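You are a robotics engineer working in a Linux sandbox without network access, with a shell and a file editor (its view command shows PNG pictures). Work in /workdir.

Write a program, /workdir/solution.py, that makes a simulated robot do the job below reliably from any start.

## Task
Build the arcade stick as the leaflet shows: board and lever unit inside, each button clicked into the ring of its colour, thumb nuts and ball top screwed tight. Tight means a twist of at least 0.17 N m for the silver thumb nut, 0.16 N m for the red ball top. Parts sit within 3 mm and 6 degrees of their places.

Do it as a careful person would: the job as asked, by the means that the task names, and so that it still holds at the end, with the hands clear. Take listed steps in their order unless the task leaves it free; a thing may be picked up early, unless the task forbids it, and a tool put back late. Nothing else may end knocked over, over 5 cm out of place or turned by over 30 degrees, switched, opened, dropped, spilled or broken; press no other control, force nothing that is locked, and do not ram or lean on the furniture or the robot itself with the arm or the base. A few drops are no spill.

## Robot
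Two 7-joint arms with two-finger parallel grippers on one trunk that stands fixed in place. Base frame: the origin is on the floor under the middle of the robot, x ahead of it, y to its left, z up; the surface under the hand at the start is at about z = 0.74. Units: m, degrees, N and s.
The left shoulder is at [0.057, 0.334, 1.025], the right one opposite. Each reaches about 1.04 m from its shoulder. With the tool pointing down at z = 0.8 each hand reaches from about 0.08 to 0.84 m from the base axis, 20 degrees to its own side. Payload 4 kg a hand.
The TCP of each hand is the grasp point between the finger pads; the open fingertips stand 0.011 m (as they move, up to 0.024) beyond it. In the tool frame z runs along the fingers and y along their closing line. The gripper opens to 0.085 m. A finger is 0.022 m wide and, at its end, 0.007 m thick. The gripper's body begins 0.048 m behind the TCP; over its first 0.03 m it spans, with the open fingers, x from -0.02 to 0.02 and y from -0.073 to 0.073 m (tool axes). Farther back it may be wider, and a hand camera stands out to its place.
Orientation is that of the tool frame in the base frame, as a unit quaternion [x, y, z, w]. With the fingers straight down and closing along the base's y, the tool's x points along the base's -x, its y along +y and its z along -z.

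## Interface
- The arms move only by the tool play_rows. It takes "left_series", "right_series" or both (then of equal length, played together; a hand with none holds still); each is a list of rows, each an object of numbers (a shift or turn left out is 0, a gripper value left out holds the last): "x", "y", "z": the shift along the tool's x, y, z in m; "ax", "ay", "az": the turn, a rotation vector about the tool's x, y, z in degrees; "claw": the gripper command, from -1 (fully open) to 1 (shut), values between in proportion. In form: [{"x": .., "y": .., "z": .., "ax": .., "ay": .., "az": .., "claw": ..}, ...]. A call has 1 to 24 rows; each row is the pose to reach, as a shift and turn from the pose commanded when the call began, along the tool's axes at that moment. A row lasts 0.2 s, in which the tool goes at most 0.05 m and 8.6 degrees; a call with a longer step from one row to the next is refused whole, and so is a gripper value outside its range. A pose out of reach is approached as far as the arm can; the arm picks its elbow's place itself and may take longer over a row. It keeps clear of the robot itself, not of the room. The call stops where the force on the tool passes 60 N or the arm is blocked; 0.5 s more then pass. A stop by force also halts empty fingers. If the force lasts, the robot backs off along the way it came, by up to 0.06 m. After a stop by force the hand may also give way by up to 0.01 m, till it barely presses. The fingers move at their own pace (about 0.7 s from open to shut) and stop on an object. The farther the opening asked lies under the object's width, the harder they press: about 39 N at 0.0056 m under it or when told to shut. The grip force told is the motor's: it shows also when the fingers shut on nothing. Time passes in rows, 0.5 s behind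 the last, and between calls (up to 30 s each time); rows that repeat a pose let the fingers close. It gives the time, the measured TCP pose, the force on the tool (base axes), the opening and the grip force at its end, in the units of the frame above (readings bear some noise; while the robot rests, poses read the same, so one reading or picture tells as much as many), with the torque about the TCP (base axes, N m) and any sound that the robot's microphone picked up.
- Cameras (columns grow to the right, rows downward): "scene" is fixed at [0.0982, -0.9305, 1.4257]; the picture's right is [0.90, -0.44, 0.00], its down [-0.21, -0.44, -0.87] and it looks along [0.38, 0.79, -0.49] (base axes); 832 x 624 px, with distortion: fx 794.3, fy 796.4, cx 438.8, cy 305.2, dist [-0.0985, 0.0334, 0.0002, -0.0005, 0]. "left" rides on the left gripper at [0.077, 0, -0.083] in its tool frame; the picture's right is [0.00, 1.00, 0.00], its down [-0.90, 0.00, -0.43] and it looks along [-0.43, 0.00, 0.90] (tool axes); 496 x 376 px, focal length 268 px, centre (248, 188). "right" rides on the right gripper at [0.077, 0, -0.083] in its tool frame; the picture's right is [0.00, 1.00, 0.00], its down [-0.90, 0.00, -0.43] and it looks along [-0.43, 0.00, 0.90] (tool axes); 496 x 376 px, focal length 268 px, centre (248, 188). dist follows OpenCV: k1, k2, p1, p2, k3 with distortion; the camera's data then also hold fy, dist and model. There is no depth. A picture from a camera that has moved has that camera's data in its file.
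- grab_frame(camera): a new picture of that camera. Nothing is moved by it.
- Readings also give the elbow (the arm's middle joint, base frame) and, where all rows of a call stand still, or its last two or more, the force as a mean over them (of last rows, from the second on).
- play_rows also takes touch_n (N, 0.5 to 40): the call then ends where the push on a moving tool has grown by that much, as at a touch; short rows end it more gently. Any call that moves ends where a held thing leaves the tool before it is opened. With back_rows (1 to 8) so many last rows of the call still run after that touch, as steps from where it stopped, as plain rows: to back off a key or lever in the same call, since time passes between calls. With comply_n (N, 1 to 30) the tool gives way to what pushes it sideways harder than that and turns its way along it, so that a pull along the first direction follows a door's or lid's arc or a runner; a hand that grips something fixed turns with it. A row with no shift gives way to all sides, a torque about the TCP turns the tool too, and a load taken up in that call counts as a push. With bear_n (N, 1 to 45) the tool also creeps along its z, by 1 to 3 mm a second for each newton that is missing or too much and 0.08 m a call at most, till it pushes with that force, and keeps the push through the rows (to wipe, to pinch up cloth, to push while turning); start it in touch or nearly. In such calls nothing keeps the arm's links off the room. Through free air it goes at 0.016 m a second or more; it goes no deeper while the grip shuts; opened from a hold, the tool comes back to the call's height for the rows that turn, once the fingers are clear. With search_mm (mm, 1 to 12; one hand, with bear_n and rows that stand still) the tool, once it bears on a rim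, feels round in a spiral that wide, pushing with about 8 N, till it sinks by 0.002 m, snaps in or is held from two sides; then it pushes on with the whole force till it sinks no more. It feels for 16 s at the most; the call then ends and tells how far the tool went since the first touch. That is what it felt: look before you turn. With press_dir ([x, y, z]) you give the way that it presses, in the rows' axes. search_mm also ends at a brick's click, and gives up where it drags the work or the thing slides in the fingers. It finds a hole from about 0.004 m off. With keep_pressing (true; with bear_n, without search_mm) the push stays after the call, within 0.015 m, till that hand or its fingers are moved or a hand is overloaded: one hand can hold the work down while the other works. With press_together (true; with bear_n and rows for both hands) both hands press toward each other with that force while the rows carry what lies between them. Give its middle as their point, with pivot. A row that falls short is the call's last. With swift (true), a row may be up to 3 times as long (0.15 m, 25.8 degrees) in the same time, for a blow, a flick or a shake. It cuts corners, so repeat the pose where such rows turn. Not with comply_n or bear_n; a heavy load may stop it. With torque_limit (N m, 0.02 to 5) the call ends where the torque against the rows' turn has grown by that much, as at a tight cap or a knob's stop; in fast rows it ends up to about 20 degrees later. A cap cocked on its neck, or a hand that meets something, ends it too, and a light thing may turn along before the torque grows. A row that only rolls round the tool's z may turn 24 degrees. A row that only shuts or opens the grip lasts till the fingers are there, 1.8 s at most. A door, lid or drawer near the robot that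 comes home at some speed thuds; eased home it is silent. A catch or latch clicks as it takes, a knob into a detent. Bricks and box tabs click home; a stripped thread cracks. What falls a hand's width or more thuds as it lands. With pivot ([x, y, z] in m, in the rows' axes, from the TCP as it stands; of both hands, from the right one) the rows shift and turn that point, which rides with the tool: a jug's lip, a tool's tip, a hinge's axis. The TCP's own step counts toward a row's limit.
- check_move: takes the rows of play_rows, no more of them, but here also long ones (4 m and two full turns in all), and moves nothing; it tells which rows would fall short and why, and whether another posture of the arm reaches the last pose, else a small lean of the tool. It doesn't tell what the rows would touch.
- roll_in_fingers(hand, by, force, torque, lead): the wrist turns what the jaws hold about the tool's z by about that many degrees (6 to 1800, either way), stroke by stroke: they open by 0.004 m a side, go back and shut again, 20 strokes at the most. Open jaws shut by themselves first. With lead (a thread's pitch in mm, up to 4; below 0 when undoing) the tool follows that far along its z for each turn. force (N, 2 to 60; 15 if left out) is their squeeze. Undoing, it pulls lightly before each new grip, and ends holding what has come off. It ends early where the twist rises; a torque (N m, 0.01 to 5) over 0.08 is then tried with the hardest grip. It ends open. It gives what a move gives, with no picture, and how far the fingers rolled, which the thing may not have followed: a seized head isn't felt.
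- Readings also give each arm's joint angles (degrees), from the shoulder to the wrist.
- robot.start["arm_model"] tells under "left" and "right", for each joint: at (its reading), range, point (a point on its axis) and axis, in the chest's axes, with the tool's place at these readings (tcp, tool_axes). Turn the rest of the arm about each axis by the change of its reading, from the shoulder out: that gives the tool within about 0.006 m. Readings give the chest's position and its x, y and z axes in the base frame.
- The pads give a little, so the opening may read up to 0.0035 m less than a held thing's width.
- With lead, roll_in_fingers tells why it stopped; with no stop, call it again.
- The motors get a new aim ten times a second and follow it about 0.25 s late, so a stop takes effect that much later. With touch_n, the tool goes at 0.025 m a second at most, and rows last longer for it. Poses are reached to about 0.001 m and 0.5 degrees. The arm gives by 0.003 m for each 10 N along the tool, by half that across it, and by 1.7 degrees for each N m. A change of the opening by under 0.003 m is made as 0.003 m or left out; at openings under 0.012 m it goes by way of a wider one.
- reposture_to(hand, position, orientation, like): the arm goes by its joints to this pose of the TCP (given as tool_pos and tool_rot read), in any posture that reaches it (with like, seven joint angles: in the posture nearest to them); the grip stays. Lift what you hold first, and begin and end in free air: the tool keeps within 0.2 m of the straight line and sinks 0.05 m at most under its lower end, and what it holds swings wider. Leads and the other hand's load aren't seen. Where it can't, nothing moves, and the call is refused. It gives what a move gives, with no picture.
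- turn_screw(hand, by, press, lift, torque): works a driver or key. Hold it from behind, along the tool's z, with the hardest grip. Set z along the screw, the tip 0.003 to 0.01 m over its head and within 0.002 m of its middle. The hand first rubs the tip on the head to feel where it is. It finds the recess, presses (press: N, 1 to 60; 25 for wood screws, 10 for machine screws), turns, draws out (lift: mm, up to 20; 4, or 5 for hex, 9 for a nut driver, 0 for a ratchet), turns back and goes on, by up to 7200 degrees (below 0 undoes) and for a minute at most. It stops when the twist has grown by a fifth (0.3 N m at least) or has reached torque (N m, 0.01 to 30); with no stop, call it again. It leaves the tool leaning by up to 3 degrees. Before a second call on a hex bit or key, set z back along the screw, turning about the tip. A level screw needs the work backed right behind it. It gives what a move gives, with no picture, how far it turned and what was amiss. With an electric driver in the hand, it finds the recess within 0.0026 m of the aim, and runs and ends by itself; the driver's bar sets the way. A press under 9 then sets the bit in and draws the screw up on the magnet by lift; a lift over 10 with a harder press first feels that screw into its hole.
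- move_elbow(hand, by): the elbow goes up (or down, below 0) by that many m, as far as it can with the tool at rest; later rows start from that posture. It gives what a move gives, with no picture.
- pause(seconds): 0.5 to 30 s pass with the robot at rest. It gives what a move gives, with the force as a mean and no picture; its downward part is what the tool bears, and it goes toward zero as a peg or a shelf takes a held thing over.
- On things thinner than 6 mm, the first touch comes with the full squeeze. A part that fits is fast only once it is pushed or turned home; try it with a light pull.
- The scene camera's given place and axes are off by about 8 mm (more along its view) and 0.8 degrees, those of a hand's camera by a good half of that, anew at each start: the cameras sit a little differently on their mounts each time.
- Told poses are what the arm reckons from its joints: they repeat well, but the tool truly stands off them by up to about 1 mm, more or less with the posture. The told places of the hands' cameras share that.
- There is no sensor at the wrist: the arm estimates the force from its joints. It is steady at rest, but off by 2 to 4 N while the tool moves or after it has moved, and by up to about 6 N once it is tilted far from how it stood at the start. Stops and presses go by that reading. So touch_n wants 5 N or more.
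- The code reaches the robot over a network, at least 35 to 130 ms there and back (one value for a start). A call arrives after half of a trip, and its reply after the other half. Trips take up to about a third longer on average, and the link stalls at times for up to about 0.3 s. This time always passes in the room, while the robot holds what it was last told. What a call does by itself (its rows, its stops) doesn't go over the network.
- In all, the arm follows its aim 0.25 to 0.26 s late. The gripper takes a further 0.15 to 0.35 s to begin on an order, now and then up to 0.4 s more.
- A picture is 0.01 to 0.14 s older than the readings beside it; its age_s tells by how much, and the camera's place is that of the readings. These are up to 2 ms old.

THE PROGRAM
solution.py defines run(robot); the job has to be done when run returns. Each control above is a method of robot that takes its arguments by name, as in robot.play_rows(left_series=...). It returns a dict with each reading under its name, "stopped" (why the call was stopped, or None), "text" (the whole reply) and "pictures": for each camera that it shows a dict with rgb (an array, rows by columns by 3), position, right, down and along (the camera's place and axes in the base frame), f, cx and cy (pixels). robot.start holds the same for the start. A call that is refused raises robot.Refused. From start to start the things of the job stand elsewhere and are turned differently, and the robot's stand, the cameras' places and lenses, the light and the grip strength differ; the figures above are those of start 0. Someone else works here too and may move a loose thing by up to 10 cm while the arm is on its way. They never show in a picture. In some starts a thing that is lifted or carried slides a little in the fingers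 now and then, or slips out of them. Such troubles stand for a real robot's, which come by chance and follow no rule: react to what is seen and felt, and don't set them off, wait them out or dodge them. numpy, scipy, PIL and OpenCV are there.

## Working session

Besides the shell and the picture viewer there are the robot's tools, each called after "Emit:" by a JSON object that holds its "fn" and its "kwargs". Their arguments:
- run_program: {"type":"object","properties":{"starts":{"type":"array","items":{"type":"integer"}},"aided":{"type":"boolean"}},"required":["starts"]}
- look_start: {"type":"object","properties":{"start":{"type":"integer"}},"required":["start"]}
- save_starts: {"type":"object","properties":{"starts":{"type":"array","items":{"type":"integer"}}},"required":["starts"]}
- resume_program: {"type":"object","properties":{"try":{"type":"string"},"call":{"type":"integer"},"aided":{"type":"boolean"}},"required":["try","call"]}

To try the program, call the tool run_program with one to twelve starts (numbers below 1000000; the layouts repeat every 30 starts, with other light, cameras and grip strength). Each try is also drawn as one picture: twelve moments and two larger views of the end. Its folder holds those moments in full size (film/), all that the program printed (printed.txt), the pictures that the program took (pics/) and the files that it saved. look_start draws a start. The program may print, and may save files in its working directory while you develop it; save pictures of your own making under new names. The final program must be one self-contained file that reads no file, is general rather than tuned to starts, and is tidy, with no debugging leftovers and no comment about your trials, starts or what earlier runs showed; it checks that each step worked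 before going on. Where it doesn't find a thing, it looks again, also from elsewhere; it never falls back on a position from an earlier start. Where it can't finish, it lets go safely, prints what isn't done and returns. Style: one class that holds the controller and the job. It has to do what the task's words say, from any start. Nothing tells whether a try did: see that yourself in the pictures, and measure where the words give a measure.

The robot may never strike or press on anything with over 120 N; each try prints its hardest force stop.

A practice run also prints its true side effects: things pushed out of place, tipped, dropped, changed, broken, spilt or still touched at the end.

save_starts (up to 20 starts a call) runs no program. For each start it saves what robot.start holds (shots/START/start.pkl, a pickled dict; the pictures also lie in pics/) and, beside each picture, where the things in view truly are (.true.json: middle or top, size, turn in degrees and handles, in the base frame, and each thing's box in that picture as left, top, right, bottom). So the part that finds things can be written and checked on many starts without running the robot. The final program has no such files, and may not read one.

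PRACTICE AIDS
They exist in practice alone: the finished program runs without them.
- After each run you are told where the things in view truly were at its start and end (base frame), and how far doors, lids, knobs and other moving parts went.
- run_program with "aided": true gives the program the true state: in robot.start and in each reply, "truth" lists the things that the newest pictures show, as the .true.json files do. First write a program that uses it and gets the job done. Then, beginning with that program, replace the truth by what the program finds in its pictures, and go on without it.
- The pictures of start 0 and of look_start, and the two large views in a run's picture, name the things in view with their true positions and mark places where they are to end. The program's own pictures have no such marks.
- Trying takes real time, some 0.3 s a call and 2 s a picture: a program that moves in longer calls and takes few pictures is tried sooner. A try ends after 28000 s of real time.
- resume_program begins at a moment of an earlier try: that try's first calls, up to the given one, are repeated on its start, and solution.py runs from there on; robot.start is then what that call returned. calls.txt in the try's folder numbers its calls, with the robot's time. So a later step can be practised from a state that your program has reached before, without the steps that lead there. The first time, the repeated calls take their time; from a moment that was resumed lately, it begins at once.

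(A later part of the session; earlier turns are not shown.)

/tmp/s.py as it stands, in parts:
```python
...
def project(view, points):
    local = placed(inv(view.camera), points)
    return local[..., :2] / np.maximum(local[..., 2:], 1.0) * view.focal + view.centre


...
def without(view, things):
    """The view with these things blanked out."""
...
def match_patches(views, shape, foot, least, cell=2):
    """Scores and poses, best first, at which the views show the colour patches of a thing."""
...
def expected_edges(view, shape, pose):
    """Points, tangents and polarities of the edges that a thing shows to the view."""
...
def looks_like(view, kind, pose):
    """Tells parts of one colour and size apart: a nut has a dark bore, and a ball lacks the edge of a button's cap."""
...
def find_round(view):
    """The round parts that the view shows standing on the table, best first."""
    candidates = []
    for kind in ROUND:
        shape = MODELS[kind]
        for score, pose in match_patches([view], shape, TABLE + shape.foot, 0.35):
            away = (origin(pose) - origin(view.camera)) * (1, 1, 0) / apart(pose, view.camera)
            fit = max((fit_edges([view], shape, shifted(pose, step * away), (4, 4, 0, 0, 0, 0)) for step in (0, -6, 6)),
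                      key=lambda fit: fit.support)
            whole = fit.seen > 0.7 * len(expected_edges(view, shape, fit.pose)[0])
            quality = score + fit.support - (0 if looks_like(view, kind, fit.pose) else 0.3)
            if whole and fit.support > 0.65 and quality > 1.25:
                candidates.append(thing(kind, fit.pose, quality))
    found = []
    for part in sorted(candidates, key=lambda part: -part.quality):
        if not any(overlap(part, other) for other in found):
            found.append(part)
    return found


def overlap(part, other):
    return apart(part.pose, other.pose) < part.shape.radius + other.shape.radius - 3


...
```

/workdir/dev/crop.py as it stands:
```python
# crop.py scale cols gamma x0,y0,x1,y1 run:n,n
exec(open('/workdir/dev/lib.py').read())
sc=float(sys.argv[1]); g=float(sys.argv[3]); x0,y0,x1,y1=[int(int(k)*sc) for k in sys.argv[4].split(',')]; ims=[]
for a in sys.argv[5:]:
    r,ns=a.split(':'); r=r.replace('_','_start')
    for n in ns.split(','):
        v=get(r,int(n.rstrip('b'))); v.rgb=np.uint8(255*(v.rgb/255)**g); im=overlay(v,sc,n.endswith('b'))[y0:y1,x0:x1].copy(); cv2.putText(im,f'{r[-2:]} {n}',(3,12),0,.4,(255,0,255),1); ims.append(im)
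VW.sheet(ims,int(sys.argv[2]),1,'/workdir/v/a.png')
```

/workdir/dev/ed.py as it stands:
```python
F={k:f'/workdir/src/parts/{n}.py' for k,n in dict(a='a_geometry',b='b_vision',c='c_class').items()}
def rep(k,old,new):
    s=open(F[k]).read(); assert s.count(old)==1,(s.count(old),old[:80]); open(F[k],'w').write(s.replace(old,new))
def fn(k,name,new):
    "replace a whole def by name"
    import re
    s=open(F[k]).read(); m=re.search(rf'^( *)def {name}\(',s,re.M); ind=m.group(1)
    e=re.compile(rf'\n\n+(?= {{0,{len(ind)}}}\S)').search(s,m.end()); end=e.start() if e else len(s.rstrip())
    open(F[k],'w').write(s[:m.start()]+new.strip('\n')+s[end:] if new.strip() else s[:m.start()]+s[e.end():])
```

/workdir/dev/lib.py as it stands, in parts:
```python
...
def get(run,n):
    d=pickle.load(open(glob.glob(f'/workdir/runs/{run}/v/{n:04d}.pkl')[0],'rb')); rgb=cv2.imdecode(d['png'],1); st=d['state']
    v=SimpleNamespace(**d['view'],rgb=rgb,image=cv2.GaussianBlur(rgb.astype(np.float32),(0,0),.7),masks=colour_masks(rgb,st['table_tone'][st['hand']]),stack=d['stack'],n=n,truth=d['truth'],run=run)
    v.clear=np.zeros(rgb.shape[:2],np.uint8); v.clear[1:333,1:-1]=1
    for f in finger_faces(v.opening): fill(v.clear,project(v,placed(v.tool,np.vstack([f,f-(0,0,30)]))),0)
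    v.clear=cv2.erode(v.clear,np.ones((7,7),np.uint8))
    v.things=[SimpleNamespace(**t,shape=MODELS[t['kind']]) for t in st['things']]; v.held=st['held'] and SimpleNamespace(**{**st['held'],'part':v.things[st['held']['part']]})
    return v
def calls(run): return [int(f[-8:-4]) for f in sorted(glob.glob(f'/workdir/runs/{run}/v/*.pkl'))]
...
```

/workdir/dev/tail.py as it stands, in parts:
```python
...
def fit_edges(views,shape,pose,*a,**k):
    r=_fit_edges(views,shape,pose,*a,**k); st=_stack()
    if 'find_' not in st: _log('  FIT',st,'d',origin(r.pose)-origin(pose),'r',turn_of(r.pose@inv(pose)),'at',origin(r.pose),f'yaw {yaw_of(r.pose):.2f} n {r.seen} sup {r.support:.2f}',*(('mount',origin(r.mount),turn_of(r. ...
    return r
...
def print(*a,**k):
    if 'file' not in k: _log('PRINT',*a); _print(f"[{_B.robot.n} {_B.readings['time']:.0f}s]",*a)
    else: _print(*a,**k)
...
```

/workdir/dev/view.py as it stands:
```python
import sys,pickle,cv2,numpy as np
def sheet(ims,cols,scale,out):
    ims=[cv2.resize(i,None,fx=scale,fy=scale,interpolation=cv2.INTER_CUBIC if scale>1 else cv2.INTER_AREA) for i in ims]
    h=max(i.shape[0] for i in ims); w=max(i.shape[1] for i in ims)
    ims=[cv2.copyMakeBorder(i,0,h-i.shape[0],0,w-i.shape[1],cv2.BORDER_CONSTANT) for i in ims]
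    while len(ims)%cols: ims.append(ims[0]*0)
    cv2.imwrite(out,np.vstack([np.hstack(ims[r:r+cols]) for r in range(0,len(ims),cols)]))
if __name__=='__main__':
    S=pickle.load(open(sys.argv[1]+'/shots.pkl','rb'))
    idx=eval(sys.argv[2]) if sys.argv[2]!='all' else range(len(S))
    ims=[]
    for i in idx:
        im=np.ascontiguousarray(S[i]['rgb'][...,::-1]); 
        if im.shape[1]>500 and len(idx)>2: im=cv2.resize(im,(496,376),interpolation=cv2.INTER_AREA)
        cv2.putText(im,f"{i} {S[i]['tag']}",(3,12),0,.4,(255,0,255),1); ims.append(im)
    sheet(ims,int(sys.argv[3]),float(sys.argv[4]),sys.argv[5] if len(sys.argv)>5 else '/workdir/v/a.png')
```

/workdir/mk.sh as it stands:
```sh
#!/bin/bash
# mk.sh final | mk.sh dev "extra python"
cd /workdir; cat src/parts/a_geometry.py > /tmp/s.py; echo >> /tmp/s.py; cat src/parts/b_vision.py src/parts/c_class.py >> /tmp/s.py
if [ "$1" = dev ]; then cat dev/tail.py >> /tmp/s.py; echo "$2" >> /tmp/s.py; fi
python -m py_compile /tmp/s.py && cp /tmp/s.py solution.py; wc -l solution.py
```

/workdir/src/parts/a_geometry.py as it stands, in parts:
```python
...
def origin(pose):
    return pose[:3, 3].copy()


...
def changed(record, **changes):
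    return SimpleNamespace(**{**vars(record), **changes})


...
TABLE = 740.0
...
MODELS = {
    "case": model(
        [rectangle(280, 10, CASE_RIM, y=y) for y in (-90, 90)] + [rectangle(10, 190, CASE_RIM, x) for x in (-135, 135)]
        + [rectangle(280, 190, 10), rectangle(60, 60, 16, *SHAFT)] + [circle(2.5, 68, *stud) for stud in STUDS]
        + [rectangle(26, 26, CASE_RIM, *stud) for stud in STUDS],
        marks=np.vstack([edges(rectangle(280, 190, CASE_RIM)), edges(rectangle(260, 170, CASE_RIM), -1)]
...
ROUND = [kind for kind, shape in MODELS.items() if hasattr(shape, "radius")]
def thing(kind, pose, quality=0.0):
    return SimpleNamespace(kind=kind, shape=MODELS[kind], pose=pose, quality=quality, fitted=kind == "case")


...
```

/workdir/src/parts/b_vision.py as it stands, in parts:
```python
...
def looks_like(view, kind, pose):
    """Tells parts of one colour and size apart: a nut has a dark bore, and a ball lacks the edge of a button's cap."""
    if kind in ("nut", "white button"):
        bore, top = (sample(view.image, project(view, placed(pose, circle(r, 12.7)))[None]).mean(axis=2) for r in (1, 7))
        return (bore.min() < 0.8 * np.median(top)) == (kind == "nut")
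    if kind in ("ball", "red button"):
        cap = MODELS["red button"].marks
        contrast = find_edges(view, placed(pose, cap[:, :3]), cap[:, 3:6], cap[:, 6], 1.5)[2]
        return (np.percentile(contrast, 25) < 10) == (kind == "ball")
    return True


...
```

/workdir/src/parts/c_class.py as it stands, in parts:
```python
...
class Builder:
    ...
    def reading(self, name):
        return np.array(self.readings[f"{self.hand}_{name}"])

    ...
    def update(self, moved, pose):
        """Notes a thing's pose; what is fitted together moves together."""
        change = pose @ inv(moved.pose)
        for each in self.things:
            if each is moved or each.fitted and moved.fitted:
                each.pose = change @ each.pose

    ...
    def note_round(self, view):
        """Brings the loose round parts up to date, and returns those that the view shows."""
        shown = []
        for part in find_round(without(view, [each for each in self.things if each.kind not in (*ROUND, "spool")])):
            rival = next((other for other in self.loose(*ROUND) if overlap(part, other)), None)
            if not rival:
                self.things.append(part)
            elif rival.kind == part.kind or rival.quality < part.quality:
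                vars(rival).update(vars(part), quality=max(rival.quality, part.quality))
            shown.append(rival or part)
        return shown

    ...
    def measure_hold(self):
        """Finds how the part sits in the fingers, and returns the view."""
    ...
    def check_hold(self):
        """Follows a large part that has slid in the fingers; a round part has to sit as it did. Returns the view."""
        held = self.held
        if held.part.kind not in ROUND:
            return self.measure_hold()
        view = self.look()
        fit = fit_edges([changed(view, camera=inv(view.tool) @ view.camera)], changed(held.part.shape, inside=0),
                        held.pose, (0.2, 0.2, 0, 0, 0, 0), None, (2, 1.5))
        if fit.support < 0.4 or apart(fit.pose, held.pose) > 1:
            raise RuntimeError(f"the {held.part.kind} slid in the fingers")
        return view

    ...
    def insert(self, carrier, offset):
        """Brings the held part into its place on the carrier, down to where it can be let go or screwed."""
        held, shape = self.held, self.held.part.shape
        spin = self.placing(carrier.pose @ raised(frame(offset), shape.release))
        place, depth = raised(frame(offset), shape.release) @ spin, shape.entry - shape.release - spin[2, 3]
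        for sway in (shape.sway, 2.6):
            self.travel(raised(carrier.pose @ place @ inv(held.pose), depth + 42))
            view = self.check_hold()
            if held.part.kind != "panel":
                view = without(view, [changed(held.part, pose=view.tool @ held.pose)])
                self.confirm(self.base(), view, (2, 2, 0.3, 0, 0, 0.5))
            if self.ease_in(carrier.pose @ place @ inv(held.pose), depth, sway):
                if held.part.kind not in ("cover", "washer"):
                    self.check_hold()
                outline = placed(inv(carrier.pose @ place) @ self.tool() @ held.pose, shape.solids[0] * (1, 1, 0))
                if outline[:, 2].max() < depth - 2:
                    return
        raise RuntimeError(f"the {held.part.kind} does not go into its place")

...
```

```bash
cd /workdir && cat > dev/t11.py <<'EOF'
exec(open('/workdir/dev/lib.py').read())
run='022_start74'; P=np.array([428,-134,740.])
ims=[]
for n in calls(run):
    v=get(run,n); u=project(v,P+(0,0,20))
    if not(20<u[0]<476 and 20<u[1]<320): continue
    w=without(v,[e for e in v.things if e.kind not in (*ROUND,'spool')])
    out=[]
    for kind in('red button','ball'):
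        sh=MODELS[kind]
        for score,pose in match_patches([w],sh,TABLE,0.1):
            if norm(origin(pose)-P)<25:
                fit=fit_edges([w],sh,pose,(4,4,0,0,0,0)); out.append(f'{kind} s{score:.2f} sup{fit.support:.2f} seen {fit.seen}/{len(expected_edges(w,sh,fit.pose)[0])} like {looks_like(w,kind,fit.pose)}')
    print(n,v.stack[-25:],np.round(u),out)
    x,y=u.astype(int); im=cv2.copyMakeBorder(v.rgb[...,::-1],50,50,50,50,0)[y:y+100,x:x+100]; im=cv2.resize(im,None,fx=2.5,fy=2.5); cv2.putText(im,str(n),(3,14),0,.5,(255,0,255),1); ims.append(im)
while len(ims)%5: ims.append(ims[0]*0)
cv2.imwrite('v/a.png',np.vstack([np.hstack(ims[i:i+5]) for i in range(0,len(ims),5)]))
print([(t.kind,np.round(origin(t.pose)[:2]),round(float(t.quality),2)) for t in v.things if t.kind in ROUND and not t.fitted])
EOF
python dev/t11.py
```

```text
3 alibrate/survey/look_from [106. 249.] ['red button s0.19 sup0.94 seen 31/82 like True', 'ball s0.20 sup0.53 seen 19/50 like False']
5 alibrate/survey/look_from [ 58. 140.] ['red button s0.46 sup0.89 seen 80/80 like True', 'ball s0.46 sup0.63 seen 46/46 like False']
201 place/fetch/take_hold [281.  25.] ['red button s0.82 sup0.88 seen 52/66 like True', 'ball s0.82 sup1.00 seen 24/34 like True']
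228 place/fetch/take_hold [149. 209.] ['red button s0.83 sup0.84 seen 80/80 like True', 'ball s0.83 sup0.58 seen 45/46 like False']
230 place/fetch/take_hold [114. 259.] ['red button s0.29 sup0.69 seen 26/82 like True', 'ball s0.30 sup0.67 seen 15/50 like True']
234 ch/take_hold/measure_hold [ 84. 304.] ['ball s0.20 sup0.40 seen 10/52 like True']
260 tch/find/survey/look_from [110. 245.] ['red button s0.44 sup0.96 seen 28/82 like True', 'ball s0.44 sup0.73 seen 22/50 like False']
262 tch/find/survey/look_from [ 63. 136.] ['red button s0.91 sup0.82 seen 80/80 like True', 'ball s0.92 sup0.59 seen 46/46 like False']
276 tch/find/survey/look_from [180. 291.] ['red button s0.80 sup0.93 seen 82/82 like True', 'red button s0.20 sup0.60 seen 82/82 like False', 'ball s0.81 sup0.62 seen 52/52 like False', 'ball s0.22 sup0.52 seen 50/50 like True']
281 tch/find/survey/look_from [432. 160.] ['red button s0.90 sup0.90 seen 82/82 like True', 'ball s0.90 sup0.54 seen 48/48 like False']
283 tch/find/survey/look_from [369. 259.] ['red button s0.17 sup0.53 seen 17/82 like False', 'ball s0.17 sup0.30 seen 20/50 like True']
294 tch/find/survey/look_from [422. 227.] ['red button s0.82 sup0.88 seen 82/82 like True', 'ball s0.82 sup0.64 seen 50/50 like False', 'ball s0.18 sup0.48 seen 50/50 like True']
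297 tch/find/survey/look_from [347. 275.] ['red button s0.60 sup0.95 seen 64/82 like True', 'ball s0.61 sup0.59 seen 39/50 like False']
299 tch/find/survey/look_from [242. 277.] ['red button s0.81 sup0.90 seen 82/82 like True', 'ball s0.83 sup0.60 seen 50/50 like False']
301 tch/find/survey/look_from [136. 259.] []
[('white button', array([ 709., -158.]), 1.99), ('nut', array([440., -19.]), 1.94), ('yellow button', array([ 631., -204.]), 1.94), ('washer', array([728., -80.]), 1.92), ('ball', array([505., -84.]), 2.0), ('green button', array([ 794., -166.]), 1.88), ('ball', array([ 428., -133.]), 1.82), ('blue button', array([ 614., -341.]), 1.86), ('green button', array([ 496., -294.]), 1.89), ('blue button', array([ 445., -355.]), 1.79), ('cover', array([ 523., -341.]), 1.82), ('nut', array([460., 321.]), 1.96), ('nut', array([496., 386.]), 1.96), ('nut', array([450., 181.]), 1.94)]
```

View /workdir/v/a.png

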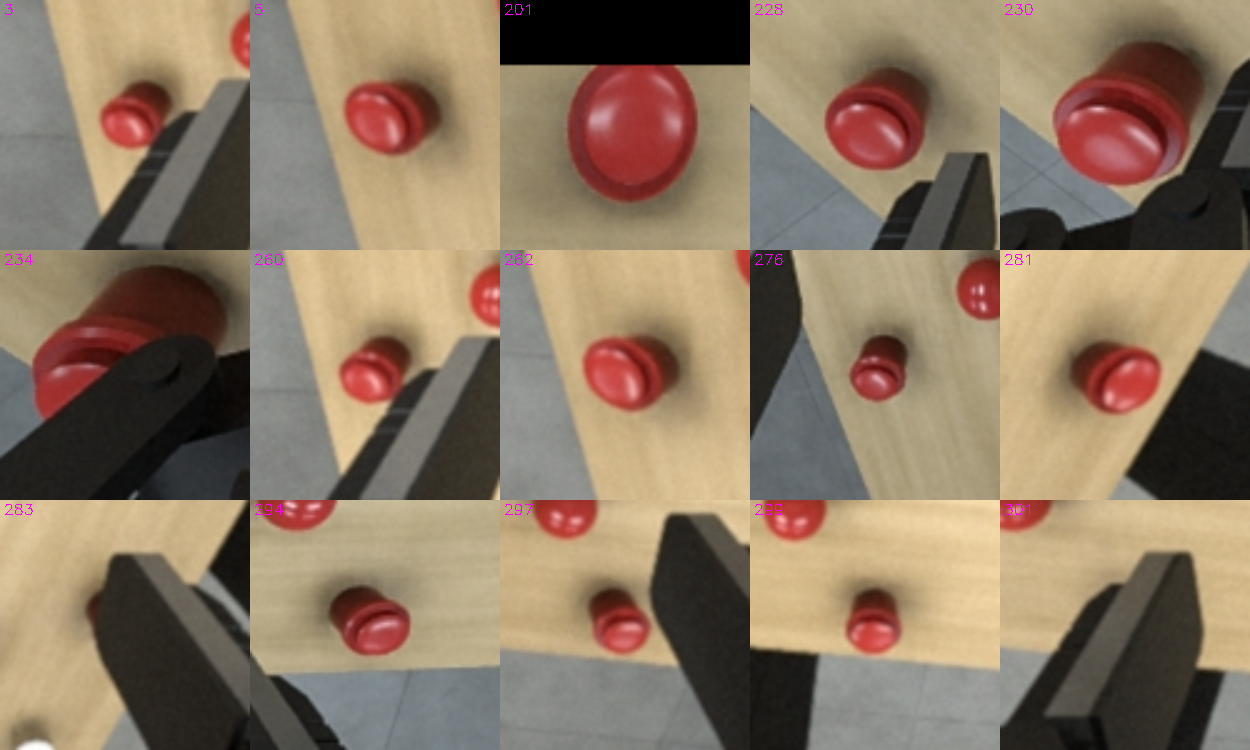

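```bash
cd /workdir && ./lg 022_60 28 78 | cut -c1-150; echo; ./lg 022_63 270 282 | cut -c1-150; python dev/crop.py 3 3 0.6 180,150,316,290 022_63:276b,279b,279
```

```text
28 59s FIT take/confirm d [-0.03 -0.18 0.] r [0. 0. -0.04] at [542.64 485.4 740.] yaw 58.34 n 172 sup 0.89
29 60s l take/move 1 [543. 485.2 791.] y-122 l0 e [0.4 -0.2 -0.6] F [-0.4 -0.1 2.2] Tz 0.12 w59.2 g0 J-52
30 62s l take/move 6 [542.4 485.6 763.3] y-122 l0 e [-0.2 0.2 -0.3] F [1.4 -0.5 2.4] Tz -0.03 w59.2 g0 J-53
31 64s l take/fing 1 [542.3 485.3 763.8] y-122 l0 e [-0.3 -0.1 0.2] F [0.8 -0.4 2.7] Tz 0.02 w45.1 g36 J-53
32 64s FIT take/measure_hold d [0.16 0.11 -0.46] r [-0.13 -0.32 0.33] at [0.53 0.34 23.33] yaw -179.61 n 173 sup 0.71
33 65s l insert/travel/rise/move 3 [542.8 485.2 845.] y-122 l0 e [0.2 -0.2 0.9] F [0.1 0.3 1.2] Tz 0.01 w30.0 g2 J-52 STOP stopped in row 3 (left hand
33 65s PRINT Trying again: the board slipped out of the fingers.
34 67s l look_around/look_from/travel/rise/move 4 [542.3 485. 940.] y-122 l0 e [-0.5 -0.2 0.] F [-0.5 0.4 0.3] Tz 0.03 w0.0 g28 J-49
35 71s l look_around/look_from/travel 20 [542.8 485.1 939.3] y98 l0 e [0. -0.1 -0.7] F [0.1 0. 1.9] Tz 0.18 w85.2 g0 J72
37 75s l look_around/look_from/travel 15 [542.5 485.2 940.3] y-162 l0 e [-0.3 0. 0.3] F [-0.5 0. 1.5] Tz 0.14 w85.2 g0 J-13
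39 79s l look_around/look_from/travel 15 [543. 485.2 939.8] y-62 l0 e [0.2 0. -0.2] F [0.6 -0.5 1.6] Tz 0.03 w85.2 g0 J-101
41 86s l take/travel 12 [545.4 481. 863.4] y-124 l0 e [0.1 0.4 -0.2] F [0.2 0.2 1.3] Tz 0.07 w59.2 g0 J-49
42 86s FIT take/confirm d [0.39 0.21 0.] r [0. 0. 0.04] at [545.69 480.8 740.] yaw 55.95 n 174 sup 0.96
43 87s l take/travel 5 [545.3 480.8 798.1] y-124 l0 e [-0.4 0. -0.5] F [-0.4 0.3 3.1] Tz 0.12 w59.2 g0 J-51
44 87s FIT take/confirm d [-0.18 -0.14 0.] at [545.5 480.66 740.] yaw 55.96 n 172 sup 0.90
45 89s l take/move 1 [545.1 480.4 791.9] y-124 l0 e [-0.4 -0.3 0.3] F [-0.1 0.1 1.8] Tz -0.03 w59.2 g0 J-51
46 90s l take/move 6 [545.3 480.9 763.7] y-124 l0 e [-0.2 0.2 0.1] F [-0.9 -0.1 3.1] Tz -0.13 w59.2 g0 J-52
47 93s l take/fing 1 [545.4 481. 764.2] y-124 l0 e [-0.1 0.3 0.6] F [-0.9 -0.1 3.1] Tz -0.13 w44.9 g37 J-52
48 93s FIT take/measure_hold d [0.43 0.15 -0.56] r [-0.06 -0.21 -0.08] at [0.22 0.38 23.64] yaw -179.99 n 173 sup 0.75
49 94s l insert/travel/rise/move 3 [545. 480. 845.3] y-124 l0 e [-0.5 -0.7 1.2] F [-0.5 0.9 0.3] Tz -0.19 w44.9 g36 J-50
50 99s l insert/travel 21 [672.6 196. 828.1] y85 l0 e [-0.1 -0.5 -0.5] F [0.4 0.1 1.2] Tz 0.04 w44.9 g36 J59
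51 99s FIT insert/check_hold/measure_hold d [0.17 -0.15 0.14] r [0.22 0.28 -0.14] at [0.39 0.23 23.78] yaw 179.87 n 173 sup 0.72
51 99s FIT insert/confirm d [0.14 -0.24 -0.04] r [0. 0. -0.08] at [662.9 245.06 739.96] yaw -95.32 n 175 sup 0.84
52 100s l ease/move 1 [672.8 196.3 803.] y84 l0 e [0. 0. 1.3] F [0.4 0.1 1.] Tz -0.07 w44.9 g37 J59
53 102s l ease/move 5 [672.5 196.6 785.7] y84 l0 e [-0.3 0.3 -0.] F [0.9 0.6 1.5] Tz -0.12 w44.9 g37 J59
54 106s l ease 21 [672.3 195.8 784.5] y84 l0 e [-0.5 -0.5 0.3] F [1.1 -0.5 0.8] Tz -0.08 w44.9 g37 J59
55 108s l ease/move 2 [672.2 196.3 779.9] y84 l0 e [-0.6 0. 0.2] F [1.4 -0.7 2.1] Tz -0.01 w44.9 g37 J59
56 108s FIT insert/check_hold/measure_hold d [-0.14 -0.22 -0.21] r [0.5 0.38 0.13] at [0.25 0.01 23.56] yaw 180.00 n 172 sup 0.67
57 109s l let_go/fing 1 [672.2 196.3 779.9] y84 l0 e [-0.6 0. 0.2] F [1.4 -0.7 2.4] Tz -0.01 w54.0 g0 J59
58 110s l let_go/rise/move 2 [672. 195.8 820.3] y84 l0 e [-0.8 -0.5 0.6] F [-1.4 1. 1.2] Tz 0.0 w54.0 g0 J60
59 111s l check_seat/travel/rise/move 2 [671.7 196.2 860.1] y84 l0 e [-1.1 -0.1 0.4] F [0.4 -0.6 1.6] Tz -0.23 w54.0 g0 J61
60 113s l check_seat/travel 3 [671.9 196.1 860.1] y84 l0 e [-0.9 -0.2 0.4] F [0.4 -0.5 1.7] Tz -0.22 w85.2 g0 J61
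61 113s FIT check_seat d [-0.15 0.74 1.4] r [3.16 0.18 -0.16] at [672.24 196.71 756.37] yaw -95.59 n 163 sup 0.88
61 113s PRINT Trying again: the board is not down in its seat.
62 114s l look_around/look_from/travel/rise/move 3 [672.4 196.4 940.1] y84 l0 e [-0.1 0.2 0.1] F [-0.7 -0.4 1.3] Tz -0.01 w85.2 g0 J64
63 116s l look_around/look_from/travel 5 [671.3 196. 940.3] y68 l0 e [-0.6 -0.1 0.3] F [0.2 -0.1 3.] Tz 0.01 w85.2 g0 J79
65 120s l look_around/look_from/travel 15 [672.1 196. 940.7] y168 l0 e [0.2 -0.1 0.7] F [1.2 0.5 1.] Tz 0.05 w85.2 g0 J-14
67 124s l look_around/look_from/travel 15 [672.2 196.1 940.4] y-92 l0 e [0.3 -0. 0.4] F [0.3 1.7 0.6] Tz 0.04 w85.2 g0 J-106
69 127s l take/travel 5 [672.1 196. 879.3] y-95 l3 e [-0.2 0.6 -0.6] F [0.3 0. 1.5] Tz 0.01 w59.2 g0 J-106
70 127s FIT take/confirm d [0.42 -0.16 0.] r [0. -0. -0.02] at [672.66 196.55 756.37] yaw -95.61 n 87 sup 0.87
71 129s l take/travel 5 [672.3 195.5 814.7] y-96 l3 e [-0.4 0.3 -0.2] F [-2.2 1. 2.2] Tz 0.06 w59.2 g0 J-107
72 129s FIT take/confirm d [-0.44 0.17 0.] r [-0. 0. 0.04] at [672.21 196.72 756.37] yaw -95.57 n 86 sup 0.84
73 130s l take/move 1 [672.4 195.4 808.8] y-96 l3 e [0.1 -0. 0.9] F [-0.7 1.4 3.4] Tz -0.07 w59.2 g0 J-107
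74 132s l take/move 6 [672.5 195.3 779.7] y-96 l3 e [0.2 -0.1 -0.2] F [0.2 -0.8 3.2] Tz 0.19 w59.2 g0 J-108
75 134s l take/fing 1 [672.5 195.3 779.7] y-95 l3 e [0.2 -0.1 -0.2] F [0.5 -1. 3.2] Tz 0.21 w44.9 g37 J-108
76 134s FIT take/measure_hold d [-0.49 0.36 0.67] r [-0.47 -2.7 0.09] at [-0.35 0.2 24.05] yaw 0.13 n 172 sup 0.67
77 135s l insert/travel/rise/move 2 [672.1 195.6 828.9] y-95 l3 e [-0.2 0.2 -0.1] F [-0.4 -0.8 0.3] Tz -0.02 w44.9 g37 J-106
78 136s l insert/travel 3 [672.2 195.1 828.9] y-95 l3 e [-0.2 -0.1 -0.1] F [-0.2 -1.3 -0.3] Tz 0.0 w44.9 g37 J-107

271 392s l take/travel 5 [710.9 -64.7 808.9] y150 l10 e [0.4 -0.4 1.1] F [0.7 1.1 0.6] Tz -0.19 w52.8 g0 J-2
272 392s FIT take/confirm d [0.12 -0.06 0.] at [713.47 -66.05 753.] yaw -0.00 n 34 sup 0.94
273 393s l take/move 1 [711.1 -64.9 801.1] y150 l10 e [0.5 -0.5 0.3] F [-0.9 0.3 0.7] Tz -0.08 w52.8 g0 J-2
274 395s l take/move 6 [711. -64.7 773.] y150 l10 e [0.4 -0.3 0.2] F [2. -0.2 1.7] Tz -0.04 w52.8 g0 J-2
275 396s l take/fing 1 [711. -64.6 773.3] y150 l10 e [0.4 -0.2 0.5] F [2.3 -0.3 1.7] Tz -0.03 w36.5 g50 J-2
276 396s FIT take/measure_hold d [-0.16 0.71 0.] at [-0.85 0.76 20.49] yaw 150.35 n 21 sup 0.71
277 398s l insert/travel/rise/move 4 [710.8 -64.8 882.9] y150 l10 e [0.2 -0.4 0.2] F [1.6 -0.3 0.6] Tz -0.16 w36.5 g50 J-2
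278 401s l insert/travel 10 [643.6 241.5 882.6] y170 l10 e [0.2 -0.3 -0.1] F [1.7 -0.3 1.2] Tz -0.04 w35.2 g50 J1
279 401s FIT insert/check_hold d [-0.02 0.03 0.] at [-0.87 0.78 20.49] yaw 150.35 n 20 sup 0.20
279 401s PRINT Trying again: the washer slid in the fingers.
280 404s l set_down/travel 12 [711.3 -64.2 798.3] y150 l10 e [-0.2 -0.1 -0.] F [1.1 0.5 1.2] Tz -0.11 w35.2 g50 J-2
281 406s l set_down/move 7 [711. -64.3 773.5] y150 l10 e [-0.5 -0.2 -0.5] F [1.2 0.8 0.1] Tz -0.11 w35.2 g50 J-2
282 408s l set_down/let_go/fing 1 [711. -64.3 773.6] y150 l10 e [-0.5 -0.2 -0.4] F [1.1 1.1 0.3] Tz -0.11 w47.1 g0 J-2
```

View /workdir/v/a.png

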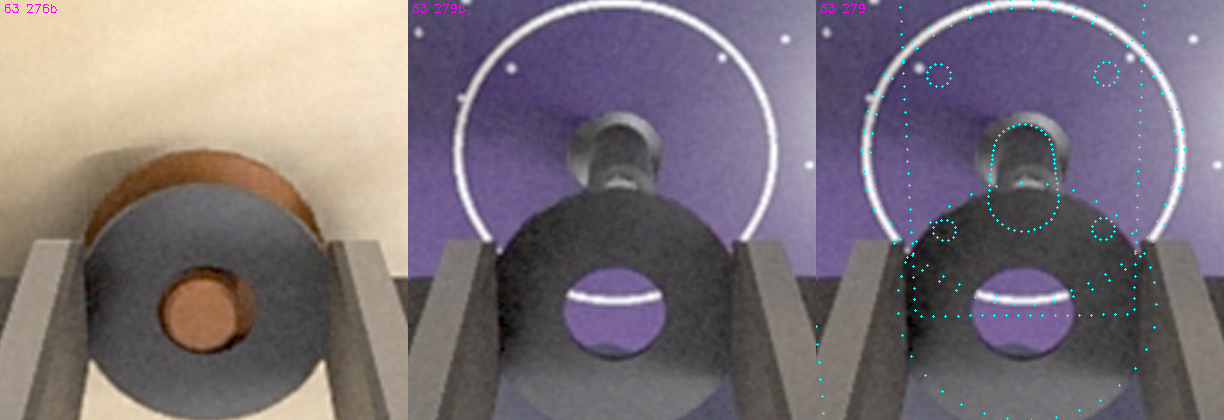

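```bash
cd /workdir && grep -h "^33 " runs/022_start60/log.txt | head -1 | cut -c130-400; cat > dev/e12.py <<'EOF'
exec(open('/workdir/dev/ed.py').read())
rep('b','''"""The round parts that the view shows standing on the table, best first."""''','''"""The round parts that the view shows standing on the table; quality is their lead over any other reading."""''')
rep('b','''            if whole and fit.support > 0.65 and quality > 1.25:
                candidates.append(thing(kind, fit.pose, quality))
    found = []
    for part in sorted(candidates, key=lambda part: -part.quality):
        if not any(overlap(part, other) for other in found):
            found.append(part)
    return found
''','''            if whole and fit.support > 0.65:
                candidates.append(thing(kind, fit.pose, quality))
    found = []
    for part in candidates:
        rivals = [other.quality for other in candidates
                  if overlap(part, other) and (other.kind != part.kind or other.quality > part.quality)]
        found.append(changed(part, quality=part.quality - max([1.25, *rivals])))
    return [part for part in found if part.quality > 0]
''')
rep('c','''            elif rival.kind == part.kind or rival.quality < part.quality:
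                vars(rival).update(vars(part), quality=max(rival.quality, part.quality))
''','''            elif rival.kind == part.kind:
                rival.pose, rival.quality = part.pose, min(rival.quality + part.quality, 1.5)
            elif rival.quality > part.quality:
                rival.quality -= part.quality
            else:
                vars(rival).update(vars(part))
''')
rep('c','''                if held.part.kind not in ("cover", "washer"):
                    self.check_hold()
''','''                if held.part.kind not in ROUND:
                    self.measure_hold()
''')
EOF
python dev/e12.py && ./mk.sh dev ""
```

```text
OP stopped in row 3 (left hand): the held thing left the tool; the commanded pose is now the measured one
1167 solution.py
```

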